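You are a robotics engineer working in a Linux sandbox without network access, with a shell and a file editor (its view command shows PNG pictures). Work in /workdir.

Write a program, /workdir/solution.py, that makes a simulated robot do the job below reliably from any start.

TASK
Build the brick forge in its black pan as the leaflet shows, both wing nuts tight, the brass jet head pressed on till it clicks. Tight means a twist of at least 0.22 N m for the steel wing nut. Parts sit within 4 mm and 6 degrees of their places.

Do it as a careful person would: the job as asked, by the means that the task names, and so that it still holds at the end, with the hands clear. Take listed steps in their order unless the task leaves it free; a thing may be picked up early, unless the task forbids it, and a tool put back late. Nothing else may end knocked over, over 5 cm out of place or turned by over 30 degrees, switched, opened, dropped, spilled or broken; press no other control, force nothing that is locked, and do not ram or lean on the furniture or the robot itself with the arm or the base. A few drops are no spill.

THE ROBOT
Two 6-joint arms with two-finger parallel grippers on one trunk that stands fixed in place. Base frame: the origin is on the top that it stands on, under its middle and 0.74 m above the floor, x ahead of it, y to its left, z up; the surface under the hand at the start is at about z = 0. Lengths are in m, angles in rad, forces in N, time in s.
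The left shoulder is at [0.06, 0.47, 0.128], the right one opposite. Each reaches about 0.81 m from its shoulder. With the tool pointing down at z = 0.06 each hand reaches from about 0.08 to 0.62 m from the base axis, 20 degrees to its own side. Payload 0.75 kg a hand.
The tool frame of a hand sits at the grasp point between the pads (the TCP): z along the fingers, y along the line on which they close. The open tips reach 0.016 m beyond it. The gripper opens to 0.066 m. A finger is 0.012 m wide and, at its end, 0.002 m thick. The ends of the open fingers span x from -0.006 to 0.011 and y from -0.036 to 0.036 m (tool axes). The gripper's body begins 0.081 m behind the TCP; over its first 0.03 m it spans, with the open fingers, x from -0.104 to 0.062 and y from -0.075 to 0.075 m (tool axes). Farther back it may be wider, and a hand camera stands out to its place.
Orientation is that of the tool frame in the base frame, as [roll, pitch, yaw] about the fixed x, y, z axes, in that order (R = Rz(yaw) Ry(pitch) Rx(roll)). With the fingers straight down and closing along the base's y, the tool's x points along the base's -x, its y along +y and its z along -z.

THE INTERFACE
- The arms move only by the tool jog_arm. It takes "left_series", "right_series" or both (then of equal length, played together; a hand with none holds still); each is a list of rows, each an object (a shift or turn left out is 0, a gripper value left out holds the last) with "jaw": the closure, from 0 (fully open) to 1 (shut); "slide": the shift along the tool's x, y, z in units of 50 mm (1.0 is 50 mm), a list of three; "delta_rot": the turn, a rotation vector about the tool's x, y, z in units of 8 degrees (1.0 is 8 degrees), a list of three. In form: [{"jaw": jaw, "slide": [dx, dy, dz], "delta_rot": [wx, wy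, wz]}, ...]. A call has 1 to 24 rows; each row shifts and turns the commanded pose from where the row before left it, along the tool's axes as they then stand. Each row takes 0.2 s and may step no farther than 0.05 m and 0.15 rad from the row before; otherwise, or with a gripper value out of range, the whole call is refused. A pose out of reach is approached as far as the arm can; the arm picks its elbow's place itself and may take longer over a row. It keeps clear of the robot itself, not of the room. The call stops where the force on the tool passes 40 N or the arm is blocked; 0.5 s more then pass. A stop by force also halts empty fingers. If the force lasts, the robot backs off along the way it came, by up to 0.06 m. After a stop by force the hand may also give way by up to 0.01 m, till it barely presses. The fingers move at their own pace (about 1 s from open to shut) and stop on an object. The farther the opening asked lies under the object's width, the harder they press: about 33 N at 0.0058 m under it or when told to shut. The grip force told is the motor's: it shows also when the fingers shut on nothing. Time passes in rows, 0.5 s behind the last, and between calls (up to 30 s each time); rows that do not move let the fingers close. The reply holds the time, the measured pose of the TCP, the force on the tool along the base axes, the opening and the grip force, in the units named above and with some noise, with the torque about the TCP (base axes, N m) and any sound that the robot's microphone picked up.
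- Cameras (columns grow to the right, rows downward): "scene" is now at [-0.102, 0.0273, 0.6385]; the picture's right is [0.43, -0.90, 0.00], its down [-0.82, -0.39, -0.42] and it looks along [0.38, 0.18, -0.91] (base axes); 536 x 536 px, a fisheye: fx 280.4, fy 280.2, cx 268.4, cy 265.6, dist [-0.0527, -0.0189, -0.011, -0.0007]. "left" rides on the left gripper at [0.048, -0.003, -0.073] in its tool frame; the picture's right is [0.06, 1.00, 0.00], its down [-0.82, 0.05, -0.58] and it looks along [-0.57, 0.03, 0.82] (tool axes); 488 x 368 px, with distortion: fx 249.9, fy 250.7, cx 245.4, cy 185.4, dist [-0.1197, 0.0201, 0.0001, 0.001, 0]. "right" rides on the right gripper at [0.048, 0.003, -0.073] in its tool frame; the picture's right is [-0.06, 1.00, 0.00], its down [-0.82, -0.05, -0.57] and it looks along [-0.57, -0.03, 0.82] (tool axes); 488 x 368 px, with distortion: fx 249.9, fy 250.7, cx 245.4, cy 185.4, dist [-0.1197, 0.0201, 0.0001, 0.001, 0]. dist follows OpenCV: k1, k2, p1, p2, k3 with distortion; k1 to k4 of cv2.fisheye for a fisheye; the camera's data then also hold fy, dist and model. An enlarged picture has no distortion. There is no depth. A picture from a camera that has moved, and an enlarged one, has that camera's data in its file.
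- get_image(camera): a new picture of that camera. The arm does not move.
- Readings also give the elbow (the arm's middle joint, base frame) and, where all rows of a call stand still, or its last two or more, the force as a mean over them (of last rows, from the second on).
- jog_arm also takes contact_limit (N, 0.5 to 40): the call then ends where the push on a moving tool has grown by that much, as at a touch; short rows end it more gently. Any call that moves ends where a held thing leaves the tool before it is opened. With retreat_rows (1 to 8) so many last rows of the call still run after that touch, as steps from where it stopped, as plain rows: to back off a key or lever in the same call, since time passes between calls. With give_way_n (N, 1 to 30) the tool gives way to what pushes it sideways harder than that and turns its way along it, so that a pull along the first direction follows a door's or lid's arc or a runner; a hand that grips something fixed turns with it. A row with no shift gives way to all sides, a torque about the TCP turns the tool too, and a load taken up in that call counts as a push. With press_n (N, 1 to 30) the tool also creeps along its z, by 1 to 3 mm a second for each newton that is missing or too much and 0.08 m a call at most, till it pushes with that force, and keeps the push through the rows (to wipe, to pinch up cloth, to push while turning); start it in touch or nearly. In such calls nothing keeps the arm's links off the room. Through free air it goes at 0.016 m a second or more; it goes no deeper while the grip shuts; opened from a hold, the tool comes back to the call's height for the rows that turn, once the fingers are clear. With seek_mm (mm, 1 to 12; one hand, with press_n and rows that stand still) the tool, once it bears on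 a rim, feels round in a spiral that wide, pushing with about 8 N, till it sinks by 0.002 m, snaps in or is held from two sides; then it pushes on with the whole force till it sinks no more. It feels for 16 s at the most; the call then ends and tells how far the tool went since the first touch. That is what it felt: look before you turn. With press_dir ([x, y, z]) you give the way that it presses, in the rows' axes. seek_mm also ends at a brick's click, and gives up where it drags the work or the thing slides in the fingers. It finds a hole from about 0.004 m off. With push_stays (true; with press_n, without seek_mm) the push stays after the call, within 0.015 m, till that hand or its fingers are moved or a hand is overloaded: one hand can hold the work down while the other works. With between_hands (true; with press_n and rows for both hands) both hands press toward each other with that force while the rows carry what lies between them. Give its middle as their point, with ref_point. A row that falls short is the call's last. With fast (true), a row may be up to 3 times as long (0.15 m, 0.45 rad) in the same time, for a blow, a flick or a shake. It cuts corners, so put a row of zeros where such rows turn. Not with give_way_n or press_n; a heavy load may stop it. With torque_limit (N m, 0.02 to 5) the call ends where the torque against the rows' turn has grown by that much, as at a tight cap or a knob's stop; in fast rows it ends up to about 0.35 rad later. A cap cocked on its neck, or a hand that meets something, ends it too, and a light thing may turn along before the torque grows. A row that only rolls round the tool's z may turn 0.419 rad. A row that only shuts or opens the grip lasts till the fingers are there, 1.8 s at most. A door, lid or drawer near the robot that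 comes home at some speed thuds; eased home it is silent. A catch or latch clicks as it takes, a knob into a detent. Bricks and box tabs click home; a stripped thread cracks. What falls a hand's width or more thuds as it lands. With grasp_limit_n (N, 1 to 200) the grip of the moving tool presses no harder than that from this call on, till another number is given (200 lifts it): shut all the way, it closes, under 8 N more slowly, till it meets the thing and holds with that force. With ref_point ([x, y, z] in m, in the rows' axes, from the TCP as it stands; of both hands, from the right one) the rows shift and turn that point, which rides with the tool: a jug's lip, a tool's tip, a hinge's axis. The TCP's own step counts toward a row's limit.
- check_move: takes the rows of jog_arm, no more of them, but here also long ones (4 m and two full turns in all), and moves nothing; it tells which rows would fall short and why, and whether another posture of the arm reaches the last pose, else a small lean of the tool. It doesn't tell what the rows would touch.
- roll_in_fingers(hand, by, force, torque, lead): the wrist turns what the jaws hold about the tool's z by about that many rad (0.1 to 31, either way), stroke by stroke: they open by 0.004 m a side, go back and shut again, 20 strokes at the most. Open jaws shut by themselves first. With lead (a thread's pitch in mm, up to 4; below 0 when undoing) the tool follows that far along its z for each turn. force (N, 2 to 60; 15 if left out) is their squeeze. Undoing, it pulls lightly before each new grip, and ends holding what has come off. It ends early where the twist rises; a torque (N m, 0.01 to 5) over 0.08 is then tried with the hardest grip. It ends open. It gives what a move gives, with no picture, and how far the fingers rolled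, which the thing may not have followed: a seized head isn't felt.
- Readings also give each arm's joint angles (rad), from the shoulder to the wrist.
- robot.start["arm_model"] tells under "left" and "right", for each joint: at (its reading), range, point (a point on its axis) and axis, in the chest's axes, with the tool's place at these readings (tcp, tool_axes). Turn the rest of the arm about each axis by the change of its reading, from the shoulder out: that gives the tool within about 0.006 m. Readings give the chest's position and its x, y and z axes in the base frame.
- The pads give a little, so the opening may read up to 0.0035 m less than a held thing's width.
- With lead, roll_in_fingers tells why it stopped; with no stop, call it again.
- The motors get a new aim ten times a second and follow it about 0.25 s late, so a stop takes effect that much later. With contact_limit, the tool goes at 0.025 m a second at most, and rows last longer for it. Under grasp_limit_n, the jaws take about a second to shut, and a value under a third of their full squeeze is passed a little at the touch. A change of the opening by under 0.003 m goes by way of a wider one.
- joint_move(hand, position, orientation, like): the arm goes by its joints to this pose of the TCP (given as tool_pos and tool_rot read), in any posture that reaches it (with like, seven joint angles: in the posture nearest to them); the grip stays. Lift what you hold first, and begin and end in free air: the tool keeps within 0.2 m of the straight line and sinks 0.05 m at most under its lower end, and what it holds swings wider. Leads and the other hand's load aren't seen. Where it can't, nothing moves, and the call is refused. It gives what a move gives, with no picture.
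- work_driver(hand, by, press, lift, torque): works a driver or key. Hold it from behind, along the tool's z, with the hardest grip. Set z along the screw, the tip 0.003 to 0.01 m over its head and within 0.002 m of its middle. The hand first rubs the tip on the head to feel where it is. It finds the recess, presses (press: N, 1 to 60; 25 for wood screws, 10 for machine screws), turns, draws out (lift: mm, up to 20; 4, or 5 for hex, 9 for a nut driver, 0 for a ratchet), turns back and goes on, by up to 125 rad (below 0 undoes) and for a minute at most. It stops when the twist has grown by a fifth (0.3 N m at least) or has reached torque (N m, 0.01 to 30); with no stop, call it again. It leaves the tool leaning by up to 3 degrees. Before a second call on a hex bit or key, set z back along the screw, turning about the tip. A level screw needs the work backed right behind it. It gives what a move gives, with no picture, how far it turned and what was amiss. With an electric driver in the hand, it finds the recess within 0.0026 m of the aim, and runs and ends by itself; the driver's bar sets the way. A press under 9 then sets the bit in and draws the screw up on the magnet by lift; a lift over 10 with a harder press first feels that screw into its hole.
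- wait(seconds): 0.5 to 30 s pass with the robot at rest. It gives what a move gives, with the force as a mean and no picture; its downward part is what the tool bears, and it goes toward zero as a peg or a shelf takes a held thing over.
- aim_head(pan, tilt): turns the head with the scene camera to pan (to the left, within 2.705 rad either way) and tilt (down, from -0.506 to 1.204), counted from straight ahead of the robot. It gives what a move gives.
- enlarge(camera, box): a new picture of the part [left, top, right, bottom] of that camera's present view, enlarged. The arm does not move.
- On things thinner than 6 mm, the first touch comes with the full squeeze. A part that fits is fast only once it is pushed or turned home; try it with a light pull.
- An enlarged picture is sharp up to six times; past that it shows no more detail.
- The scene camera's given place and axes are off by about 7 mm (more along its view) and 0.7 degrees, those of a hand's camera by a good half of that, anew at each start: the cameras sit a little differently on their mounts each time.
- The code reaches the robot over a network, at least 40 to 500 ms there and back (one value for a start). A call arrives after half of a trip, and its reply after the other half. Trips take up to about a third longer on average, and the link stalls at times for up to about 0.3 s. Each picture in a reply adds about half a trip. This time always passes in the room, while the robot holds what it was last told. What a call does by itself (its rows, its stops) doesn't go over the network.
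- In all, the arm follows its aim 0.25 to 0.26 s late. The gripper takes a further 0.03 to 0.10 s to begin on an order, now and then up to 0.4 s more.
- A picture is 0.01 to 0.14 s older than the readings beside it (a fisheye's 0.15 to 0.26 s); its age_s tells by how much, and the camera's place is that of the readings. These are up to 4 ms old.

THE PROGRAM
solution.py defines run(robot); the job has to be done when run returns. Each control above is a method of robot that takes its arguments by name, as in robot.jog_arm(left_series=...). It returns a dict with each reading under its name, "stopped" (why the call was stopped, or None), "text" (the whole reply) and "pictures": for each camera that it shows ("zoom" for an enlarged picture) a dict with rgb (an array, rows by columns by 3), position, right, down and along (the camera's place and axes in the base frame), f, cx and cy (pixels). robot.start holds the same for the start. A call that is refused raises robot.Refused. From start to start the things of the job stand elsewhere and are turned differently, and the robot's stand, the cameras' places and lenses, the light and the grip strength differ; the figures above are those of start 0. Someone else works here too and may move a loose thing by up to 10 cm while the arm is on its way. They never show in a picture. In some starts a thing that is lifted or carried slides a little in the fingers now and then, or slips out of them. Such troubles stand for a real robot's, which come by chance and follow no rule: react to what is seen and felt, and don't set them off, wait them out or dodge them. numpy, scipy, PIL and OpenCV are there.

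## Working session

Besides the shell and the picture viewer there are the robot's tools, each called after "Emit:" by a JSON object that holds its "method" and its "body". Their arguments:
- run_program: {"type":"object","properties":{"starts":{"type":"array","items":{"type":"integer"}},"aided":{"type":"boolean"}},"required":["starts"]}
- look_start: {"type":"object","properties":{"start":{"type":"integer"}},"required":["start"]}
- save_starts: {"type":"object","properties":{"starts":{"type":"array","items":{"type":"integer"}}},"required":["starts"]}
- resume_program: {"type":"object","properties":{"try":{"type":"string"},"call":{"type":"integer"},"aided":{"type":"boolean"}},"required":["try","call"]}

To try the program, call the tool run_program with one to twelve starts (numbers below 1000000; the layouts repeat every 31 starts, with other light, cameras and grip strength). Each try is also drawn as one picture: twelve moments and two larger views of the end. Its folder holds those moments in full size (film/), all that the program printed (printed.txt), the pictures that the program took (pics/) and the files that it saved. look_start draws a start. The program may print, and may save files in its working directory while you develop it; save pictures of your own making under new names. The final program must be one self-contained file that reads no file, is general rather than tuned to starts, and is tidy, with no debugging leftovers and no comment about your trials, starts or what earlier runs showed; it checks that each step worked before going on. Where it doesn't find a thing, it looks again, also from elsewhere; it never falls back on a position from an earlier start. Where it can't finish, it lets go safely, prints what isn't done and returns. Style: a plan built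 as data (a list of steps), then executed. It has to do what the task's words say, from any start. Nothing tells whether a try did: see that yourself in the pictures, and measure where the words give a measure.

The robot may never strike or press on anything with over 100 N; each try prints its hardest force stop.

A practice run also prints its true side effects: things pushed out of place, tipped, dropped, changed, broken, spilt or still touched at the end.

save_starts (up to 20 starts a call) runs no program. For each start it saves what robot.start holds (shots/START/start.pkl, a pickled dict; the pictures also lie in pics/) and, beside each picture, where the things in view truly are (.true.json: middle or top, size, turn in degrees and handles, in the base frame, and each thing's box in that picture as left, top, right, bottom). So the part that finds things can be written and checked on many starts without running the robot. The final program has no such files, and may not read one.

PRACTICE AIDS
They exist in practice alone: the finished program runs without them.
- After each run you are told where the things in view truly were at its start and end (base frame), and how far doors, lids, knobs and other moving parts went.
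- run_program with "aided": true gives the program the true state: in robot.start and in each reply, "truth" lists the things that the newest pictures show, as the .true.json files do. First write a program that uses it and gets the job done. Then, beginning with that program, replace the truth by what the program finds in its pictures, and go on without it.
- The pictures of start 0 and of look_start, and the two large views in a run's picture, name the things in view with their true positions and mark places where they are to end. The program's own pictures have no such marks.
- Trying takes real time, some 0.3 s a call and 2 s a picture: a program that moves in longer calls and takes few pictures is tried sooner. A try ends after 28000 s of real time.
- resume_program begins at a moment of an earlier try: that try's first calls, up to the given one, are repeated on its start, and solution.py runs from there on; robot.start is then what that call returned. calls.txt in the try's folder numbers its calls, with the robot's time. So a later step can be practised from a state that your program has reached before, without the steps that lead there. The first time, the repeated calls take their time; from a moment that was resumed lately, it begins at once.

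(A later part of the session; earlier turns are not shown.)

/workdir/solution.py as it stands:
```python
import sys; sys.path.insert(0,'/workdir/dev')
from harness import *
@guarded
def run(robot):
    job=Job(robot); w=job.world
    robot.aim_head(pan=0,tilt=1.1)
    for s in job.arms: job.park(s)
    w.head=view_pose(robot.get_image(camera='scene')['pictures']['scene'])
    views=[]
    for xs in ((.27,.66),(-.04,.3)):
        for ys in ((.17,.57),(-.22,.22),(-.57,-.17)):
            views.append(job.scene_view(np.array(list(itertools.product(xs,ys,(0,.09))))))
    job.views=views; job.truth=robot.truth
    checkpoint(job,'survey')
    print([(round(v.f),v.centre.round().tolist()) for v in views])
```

```bash
cd /workdir/runs; for r in 013 014 015 016 018; do echo "== $r"; tail -n +4 ${r}_start0/solution.py; done; grep -v "look\|  mv" 014_start0/log.txt | cut -c1-150 | head -40; grep -v "look\|  mv" 015_start0/log.txt | cut -c1-150 | tail -32
```

```text
== 013
def tr(robot,key):
    log('TRUTH',[(t['name'],t['centre'],t['yaw'],t['tilt'],t['foot_top_z']) for t in robot.truth if key in t['name']])
Job.grasps=lambda s,name:[(0,turn(Z,y)@tool_pose((0,0,.0195))) for y in (0,np.pi)]
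def zoom(job,side,name,wd=82):
    w=job.world; v=job.hand_view(side); c=v.project(apply(w.at(name),[(0,0,.012)]))[0]; c=np.clip(c,(wd/2,wd*.38),(488-wd/2,368-wd*.38))
    v=w.picture(side,np.r_[c-(wd/2,wd*.377),c+(wd/2,wd*.377)]); job.study(v,[name]); pickle.dump((v,w.at(side),w.at(name)),open('zoom_%d.pkl'%Log.n,'wb'))
@guarded
def run(robot):
    job=restore('/workdir/runs/009_start0/state_roof.pkl',robot); w=job.world
    for a in job.arms.values(): a.rest()
    job.park('right')
    name='second nut'; side='left'; arm=job.arms[side]
    v=job.scene_view(np.vstack([job.outline(n) for n in ('first nut','second nut')])); job.study(v,['first nut','second nut']); tr(robot,'nut')
    T=w.at(name)
    job.travel(side,T@turn(Z,np.pi/2)@tool_pose((-.07,0,.03))); zoom(job,side,name,110)
    place=planar(0,ROD_Y,0,ROD_Z)
    g=job.choose(name,place,shift(z=.02)); log(g)
    job.pick(name,g); tr(robot,'nut')
    zoom(job,side,'first nut'); zoom(job,side,name,170)
    checkpoint(job,'nutheld')
    T=job.tool_for(name,shift(z=.02)@place); q=w.joints(side,T)
    place=place@turn(Z,q[5]+2.7); log('q',w.joints(side,job.tool_for(name,place)))
    job.travel(side,job.tool_for(name,shift(z=.02)@place))
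    job.check_hold(side,name,['pan'])
    job.bring(side,job.tool_for(name,shift(z=.008)@place),.001)
    job.look(side,name,['pan']); tr(robot,'nut')
    v=w.picture(side,(150,80,340,224)); job.study(v,['pan','roof'])
    job.bring(side,job.tool_for(name,shift(z=.003)@place),.0006)
    job.look(side,name,['pan']); tr(robot,'nut'); log('off',job.offset(name,place)[0]*1e3)
    job.place=place
    checkpoint(job,'nutover')
    for z in (0,-.002,-.004,-.006):
        job.nudge(side,job.tool_for(name,shift(z=z)@place),free=False); log('off',job.offset(name,place)[0]*1e3)
    job.look(side,name,['pan']); tr(robot,'nut'); log('off',job.offset(name,place)[0]*1e3)
    checkpoint(job,'nuton')
    for k in range(4):
        arm.send([arm.command+np.r_[0,0,0,0,0,1.3]]); log('turn',arm.q[5],arm.force,arm.torque,arm.opening,job.offset(name,place)[0]*1e3)
        job.study(job.hand_view(side),[name,'pan','roof']); tr(robot,'nut')
    checkpoint(job,'nutturned')
== 014
def tr(robot,key):
    log('TRUTH',[(t['centre'],t['yaw'],t['tilt'],t['foot_top_z']) for t in robot.truth if key in t['name']][-1])
@guarded
def run(robot):
    job=restore('/workdir/runs/013_start0/state_nutturned.pkl',robot); w=job.world
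    name='second nut'; side='left'; arm=job.arms[side]; arm.rest()
    place=planar(0,ROD_Y,0,ROD_Z)
    for k in range(16):
        arm.grip(.058); w.hand_over(name,None); w.loosen(name,spread(.5,1))
        N=w.at(name); z=(inv(w.at('pan'))@N)[2,3]
        goal=w.at('pan')@planar(0,ROD_Y,heading(inv(w.at('pan'))@N),z)@tool_pose((0,0,.0195))
        gs=[goal,goal@turn(Z,np.pi)]; q6=[w.joints(side,g)[5] for g in gs]; i=int(np.argmin(np.abs(np.array(q6)-(arm.q[5]-np.pi)))); goal=gs[i]
        arm.follow(np.linspace(arm.q,np.r_[arm.q[:5],q6[i]],24)[1:])
        log('miss',job.miss(side,goal)*1e3)
        job.bring(side,goal,.001,3)
        if k%3==0: job.study(job.hand_view(side),['pan','roof',name]); tr(robot,'nut'); log('off',job.offset(name,place)[0]*1e3)
        arm.grip(0); w.hand_over(name,side); w.loosen(name,spread(.5,1))
        if k==10: checkpoint(job,'late')
        stop=arm.follow(np.linspace(arm.q,np.r_[arm.q[:5],arm.q[5]+np.pi],25)[1:],free=False,torque_limit=.12)
        log('turn',k,arm.q[5],arm.command[5],arm.force,arm.torque,arm.opening,job.offset(name,place)[0]*1e3)
        if stop:
            log(arm.reply['text']); break
    job.study(job.hand_view(side),['pan','roof',name]); tr(robot,'nut')
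    checkpoint(job,'seated')
    for k in range(3):
        arm.rest(); log('rest',arm.q[5],arm.torque)
    for k in range(8):
        arm.send([arm.command+np.r_[0,0,0,0,0,.05]]); log('step',round(arm.q[5],3),round(arm.command[5],3),arm.force,arm.torque,arm.opening)
        job.hand_view(side); tr(robot,'nut')
== 015
    return [(t['centre'],t['yaw'],t['tilt'],t['foot_top_z']) for t in robot.truth if key in t['name']][-1]
@guarded
def run(robot):
    c=.995
    for k in range(40):
        r=robot.jog_arm(left_series=[dict(delta_rot=[0,0,.03/(8*DEG)])]); c+=.03
        if k%2==0 or r['left_torque'][2]>.35: robot.enlarge(camera='left',box=[150,80,340,224])
        log(k,round(c,3),round(c+r['left_joint angles'][6],3),r['left_torque'],r['left_contact_force'],r['left_opening'],r['left_tool_pos'],tr(robot,'nut'))
        if r['stopped'] or r['left_torque'][2]>1.3: break
== 016
def tr(robot,key):
    log('TRUTH',[(t['centre'],t['yaw'],t['tilt'],t['foot_top_z']) for t in robot.truth if key in t['name']])
def off(job,t): log('off',t.name,job.offset(t)[0]*1e3,job.offset(t)[1]/DEG)
@guarded
def run(robot):
    job=restore('/workdir/runs/009_start0/state_roof.pkl',robot); w=job.world
    for a in job.arms.values(): a.rest(); a.synced=False
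    t=job.choose(Step('','','tube','roof',shift(z=COLLAR_Z-FLANGE_Z),shift(z=.07),.05),'tube',w.at('tube')); log(t.side)
    job.pick(t); job.carry(t); tr(robot,'tube'); job.lower(t); off(job,t); job.release(t); job.look(t.side,t.name,['pan']); off(job,t); tr(robot,'tube'); job.placed.append('tube')
    checkpoint(job,'tube')
    a=17
    tip=shift(-.129+.01*np.tan(a*DEG),0,FLOOR_Z)@turn(Y,-a*DEG)@shift(.016,0,0)@turn(Z,np.pi/2)
    t=job.choose(Step('','','door','pan',tip,shift(-.008,0,.03),.01),'door',w.at('door')); log(t.side)
    job.pick(t); job.carry(t); tr(robot,'door'); job.lower(t); off(job,t); job.look(t.side,t.name,['pan']); tr(robot,'door'); job.task=t; checkpoint(job,'doordown')
    job.release(t); w.loosen('door',spread(2,8)); job.look(t.side,t.name,['pan']); off(job,t); tr(robot,'door'); job.placed.append('door')
    checkpoint(job,'door')
    t=job.choose(Step('','','jet','tube',shift(z=TUBE_Z-.006),shift(z=.03),.006),'jet',w.at('jet')); log(t.side)
    job.pick(t); job.carry(t); tr(robot,'jet'); job.lower(t); off(job,t); job.look(t.side,t.name,['tube']); tr(robot,'jet'); job.task=t; checkpoint(job,'jetdown')
    arm=job.arms[t.side]; T=job.tool_for(t)
    for k in range(1,11):
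        job.follow(t.side,(shift(z=-.002-.004*k)@T)[None],free=False); off(job,t); job.hand_view(t.side); tr(robot,'jet')
        if arm.force[2]>28: break
== 018
def tr(robot,key):
    log('TRUTH',[(t['centre'],t['yaw'],t['tilt'],t['foot_top_z']) for t in robot.truth if key in t['name']])
def off(job,t): log('off',t.name,job.offset(t)[0]*1e3,job.offset(t)[1]/DEG)
@guarded
def run(robot):
    job=restore('/workdir/runs/016_start0/state_door.pkl',robot); w=job.world
    for a in job.arms.values(): a.rest()
    t=job.task; side=t.side; arm=job.arms[side]
    job.look(side,'door',['pan']); tr(robot,'door')
    arm.grip(0)
    R=w.tool(side)[:3,:3]; P=w.at('pan')
    def tips(p): return pose(R,p)@shift(-.003,0,-.016)
    top=apply(w.at('door'),(0,0,.055)); end=apply(P,(-.1125,0,FLOOR_Z+.055-.008))
    job.bring(side,tips(top+.006*Z),.001)
    job.follow(side,line(w.tool(side),tips(top-.003*Z),.003),free=False)
    job.hand_view(side); tr(robot,'door')
    for T in line(tips(top-.003*Z),tips(end),.004):
        job.follow(side,T[None],free=False); job.hand_view(side); tr(robot,'door')
    job.follow(side,line(w.tool(side),w.tool(side)@shift(z=-.04),.008)); arm.grip(OPEN)
    w.loosen('door',spread(3,8)); job.look(side,'door',['pan']); off(job,t._replace(place=planar(-.1125,0,heading(t.place),FLOOR_Z))); tr(robot,'door')
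[316 493] miss 2.260134609930154
[319 495] TRUTH ([0.386, 0.089, 0.159], 166.0, 0, [0.146, 0.171])
[319 495] off [-0.54 -0.01 -3.58]
[321 503] turn 0 2.488759221339612 2.4981783573740675 [-5.   5.8  2.8] [ 0.05 -0.04  0.03] 0.0178 [ 0.8   0.18 -4.9 ]
[324 515] miss 1.7389396977233311
[327 525] turn 1 2.469761433521086 2.4797880525345226 [ 10.4 -10.5  -2.7] [0.   0.03 0.02] 0.0176 [ 0.47  1.22 -5.35]
[330 538] miss 1.0464083759796556
[335 547] turn 2 2.4609897801532936 2.4749360381520984 [-8.   7.4  0. ] [-0.19 -0.15  0.05] 0.018 [ 1.26 -0.37 -6.45]
[338 559] miss 2.790244440549417
[340 560] TRUTH ([0.387, 0.089, 0.157], -14.0, 0, [0.145, 0.17])
[340 560] off [-0.64  0.14 -4.68]
[342 569] turn 3 2.458736114016366 2.4694336748889816 [ 7.1 -6.7 -7.6] [-0.05 -0.01  0.07] 0.0178 [ 0.57  0.42 -5.59]
[344 576] miss 3.5265009516816934
[348 584] turn 4 2.499012494736159 2.5054551484570227 [-4.6  4.9 -0.7] [-0.01 -0.22  0.1 ] 0.0177 [ 4.13 -0.1  -6.63]
[351 596] miss 1.2565733184696628
[356 606] turn 5 2.4976547566885174 2.506273572392743 [ 1.4 -0.2  0.2] [ 0.04 -0.01  0.02] 0.0175 [-2.48  1.39 -7.18]
[359 618] miss 2.842666296196215
[363 621] TRUTH ([0.386, 0.089, 0.155], 167.0, 0, [0.143, 0.168])
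[363 621] off [-0.79  0.27 -6.25]
[365 628] turn 6 2.500457307025081 2.508135618001219 [ 3.2 -1.5  0.6] [0.24 0.   0.07] 0.0174 [ 1.2  -0.01 -7.68]
[368 640] miss 0.9048126570251211
[370 647] turn 7 2.4777912609213946 2.4825825161968806 [-5.2  4.8  0.3] [-0.01 -0.09  0.04] 0.0177 [ 0.73  0.82 -8.34]
[373 659] miss 1.8967024975464581
[378 669] turn 8 2.477694221356185 2.483235655861744 [ 1.9 -0.6 -3.5] [-0.25 -0.1   0.07] 0.0176 [ 0.43  0.9  -8.89]
[381 681] miss 1.7485489962597591
[385 684] TRUTH ([0.386, 0.089, 0.153], -12.0, 0, [0.141, 0.166])
[385 684] off [-0.7   0.2  -8.16]
[388 693] turn 9 2.486994313187524 2.493766304788398 [-5.3  5.8  0.7] [-0.01 -0.12  0.06] 0.018 [ 1.01 -0.06 -9.66]
[391 705] miss 2.8874049775657715
[395 709] CHECKPOINT late
[396 716] turn 10 2.441727680869919 2.453992120844179 [ 5.2 -5.8 -0.6] [0.08 0.16 0.07] 0.0175 [ -0.09   1.76 -10.17]
[399 728] miss 1.9632017777502977
[403 735] STOPPED stopped in row 12 (left hand): the torque grew by the amount asked; the commanded pose is now the measured one
[403 735] turn 11 0.5953491016734127 0.5953491016734127 [ 2.  -1.4  2.7] [ 0.1   0.14 -0.07] 0.0174 [  1.89   1.68 -10.22]
[403 735] time_s: 734.9
left_tool_pos: [0.3876, 0.0911, 0.1613]
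left_tool_rot: [-3.103, 0.004, 1.7]
left_contact_force: [2.0, -1.4, 2.7]
left_torque: [0.1, 0.14, -0.07]
left_opening: 0.0174
[2 745] 0 1.025 0.119 [0.15, -0.48, 1.57] [-6.1, 1.9, -0.6] 0.0183 [0.3876, 0.095, 0.162] ([0.387, 0.089, 0.152], -71.0, 0, [0.139, 0.164])
```

```bash
cd /workdir/runs; grep -v "look\|  mv" 014_start0/log.txt | cut -c1-150 | tail -24; grep -v "look" 016_start0/log.txt | cut -c1-150 | tail -22; grep -n "" 018_start0/log.txt | cut -c1-170 | tail -22
```

```text
chest axes: [[1.0, 0.0, 0.0], [0.0, 1.0, 0.0], [0.0, 0.0, 1.0]]
head pan, tilt: [0.0, 1.1]
stopped in row 12 (left hand): the torque grew by the amount asked; the commanded pose is now the measured one
[404 735] TRUTH ([0.386, 0.089, 0.152], -66.0, 0, [0.139, 0.164])
[404 735] CHECKPOINT seated
[405 737] rest 0.5917341396369945 [ 0.03  0.18 -0.06]
[406 738] rest 0.5897358127336342 [ 0.1   0.21 -0.03]
[407 739] rest 0.5897358127336342 [ 0.05  0.15 -0.04]
[408 740] step 0.623 0.645 [ 0.6 -2.   2.9] [0.01 0.06 0.06] 0.0172
[409 740] TRUTH ([0.387, 0.089, 0.152], -68.0, 0, [0.139, 0.164])
[410 741] step 0.67 0.695 [ 0.5 -1.7  1.5] [-0.02 -0.07  0.08] 0.0172
[411 741] TRUTH ([0.387, 0.089, 0.152], -71.0, 0, [0.139, 0.164])
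[412 742] step 0.7 0.745 [-1.8  0.8 -0.6] [-0.03 -0.06  0.31] 0.0174
[413 742] TRUTH ([0.387, 0.089, 0.152], -72.0, 0, [0.139, 0.164])
[414 743] step 0.75 0.795 [-2.3  1.6 -1.5] [-0.06 -0.11  0.27] 0.0175
[415 743] TRUTH ([0.387, 0.089, 0.152], -72.0, 0, [0.139, 0.164])
[416 744] step 0.803 0.845 [-2.5  1.1 -1.4] [-0.09 -0.12  0.25] 0.0176
[417 744] TRUTH ([0.387, 0.089, 0.152], -72.0, 0, [0.139, 0.164])
[418 744] step 0.86 0.895 [-3.   2.3 -2. ] [-0.09 -0.12  0.23] 0.0176
[419 744] TRUTH ([0.387, 0.089, 0.152], -72.0, 0, [0.139, 0.164])
[420 746] step 0.917 0.945 [-4.1  4.7 -5.6] [-0.17 -0.1   0.16] 0.0176
[421 746] TRUTH ([0.387, 0.089, 0.152], -72.0, 0, [0.139, 0.164])
[422 747] step 0.969 0.995 [-1.7  0.6  0.7] [-0.01 -0.02  0.14] 0.0176
[423 747] TRUTH ([0.387, 0.089, 0.152], -72.0, 0, [0.139, 0.164])
[358 541]   mv left 1 err [-1.1, 1.2, -10.6, 1.0, 0.7, 0.4] F [0.3, -0.5, 8.4] contact
[358 541] off jet [ 1.48  0.38 -7.46] [ 0.14 -1.19 -0.4 ]
[359 541] TRUTH [([0.388, 0.0, 0.249], -60.0, 2, [0.222, 0.277])]
[360 542] TEXT heard: snap
[360 542]   mv left 1 err [-2.2, 1.1, -14.0, 1.3, 1.3, 0.6] F [-0.3, -0.4, 13.0] contact
[360 542] off jet [ 1.95  1.32 -8.03] [ 0.4  -1.78 -0.57]
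[361 542] TRUTH [([0.389, 0.0, 0.249], -60.0, 2, [0.221, 0.276])]
[362 543]   mv left 1 err [-2.1, 1.0, -17.8, 1.8, 1.6, 0.6] F [0.3, -0.9, 15.4] contact
[362 543] off jet [ 1.82  1.3  -8.15] [ 0.43 -2.32 -0.63]
[363 543] TRUTH [([0.389, 0.0, 0.249], -61.0, 2, [0.221, 0.276])]
[364 544]   mv left 1 err [-2.2, 1.2, -21.8, 2.1, 1.8, 0.7] F [0.6, -0.1, 15.6] contact
[364 544] off jet [ 1.97  1.31 -8.22] [ 0.49 -2.69 -0.77]
[365 544] TRUTH [([0.389, 0.0, 0.249], -61.0, 2, [0.221, 0.276])]
[366 545]   mv left 1 err [-2.5, 1.7, -25.5, 2.4, 2.2, 0.8] F [-1.4, 0.8, 15.3] contact
[366 545] off jet [ 2.6   1.34 -8.5 ] [ 0.61 -3.15 -0.8 ]
[367 545] TRUTH [([0.39, 0.0, 0.249], -61.0, 2, [0.221, 0.276])]
[368 546]   mv left 1 err [-3.3, 2.0, -29.3, 2.5, 2.5, 0.6] F [-0.4, -0.2, 19.0] contact
[368 546] off jet [ 3.25  1.79 -8.7 ] [ 0.83 -3.44 -0.67]
[369 546] TRUTH [([0.39, -0.001, 0.249], -61.0, 2, [0.221, 0.277])]
[370 547]   mv left 1 err [-3.7, 2.5, -31.1, 2.6, 2.7, 0.7] F [-1.0, -0.2, 20.3] contact
[370 547] off jet [  3.83   1.9  -10.92] [ 0.94 -3.62 -0.76]
[371 547] TRUTH [([0.39, -0.002, 0.249], -61.0, 2, [0.221, 0.277])]
1:[323 494] look left | pan 0.82/69  | tile 0.76/24  | first wall 0.87/14  | second wall 0.57/46  | roof 0.74/44  | door 0.93/124 
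2:[324 494] look scene | pan 0.76/131  | roof 1.00/16 
3:[324 494] TRUTH [([0.271, -0.001, 0.058], 90.0, 12, [0.028, 0.088])]
4:[326 499]   mv left 4 err [0.9, 0.4, -2.7, 0.3, 0.1, 0.1] F [-0.5, 0.1, 1.1] 
5:[327 500]   mv left 1 err [0.2, 0.4, -1.4, 0.2, 0.2, 0.1] F [0.7, 0.1, 2.3] 
6:[328 502]   mv left 4 err [-0.2, 1.2, -4.0, 0.1, 0.1, 0.0] F [-1.0, -1.4, 11.4] contact
7:[329 502] TRUTH [([0.271, -0.001, 0.058], 90.0, 11, [0.028, 0.088])]
8:[330 503]   mv left 1 err [-3.1, 0.9, -4.7, 0.5, 0.3, -0.2] F [1.1, -1.4, 5.8] contact
9:[331 503] TRUTH [([0.274, -0.001, 0.056], 90.0, 3, [0.028, 0.084])]
10:[332 504]   mv left 1 err [-2.5, 0.6, -6.4, 0.4, 0.4, 0.0] F [-0.7, 1.2, 6.7] contact
11:[333 504] TRUTH [([0.275, -0.001, 0.056], 90.0, 0, [0.028, 0.083])]
12:[334 504]   mv left 1 err [0.5, 0.7, -8.3, 0.4, 0.4, 0.1] F [-2.0, 2.2, 8.6] contact
13:[335 504] TRUTH [([0.275, -0.001, 0.056], 90.0, 0, [0.028, 0.083])]
14:[336 506]   mv left 6 err [-1.0, -0.5, 3.9, -0.6, -0.3, -0.1] F [0.7, -0.4, -2.9] 
15:[338 508] look left | pan 0.89/64  | tile 0.47/27  | first wall 0.87/16  | second wall 0.47/30  | roof 0.75/60  | door 0.64/126 [-0.2, -0.7, -2.0, 2.6, -0.1, -0.1]
16:[339 508] look scene | pan 0.76/135  | second wall 0.71/11  | door 0.50/43 
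17:[339 508] off door [-0.97  1.   -0.27] [-9.14 -0.32  0.07]
18:[339 508] TRUTH [([0.275, -0.001, 0.056], 90.0, 0, [0.028, 0.083])]
```

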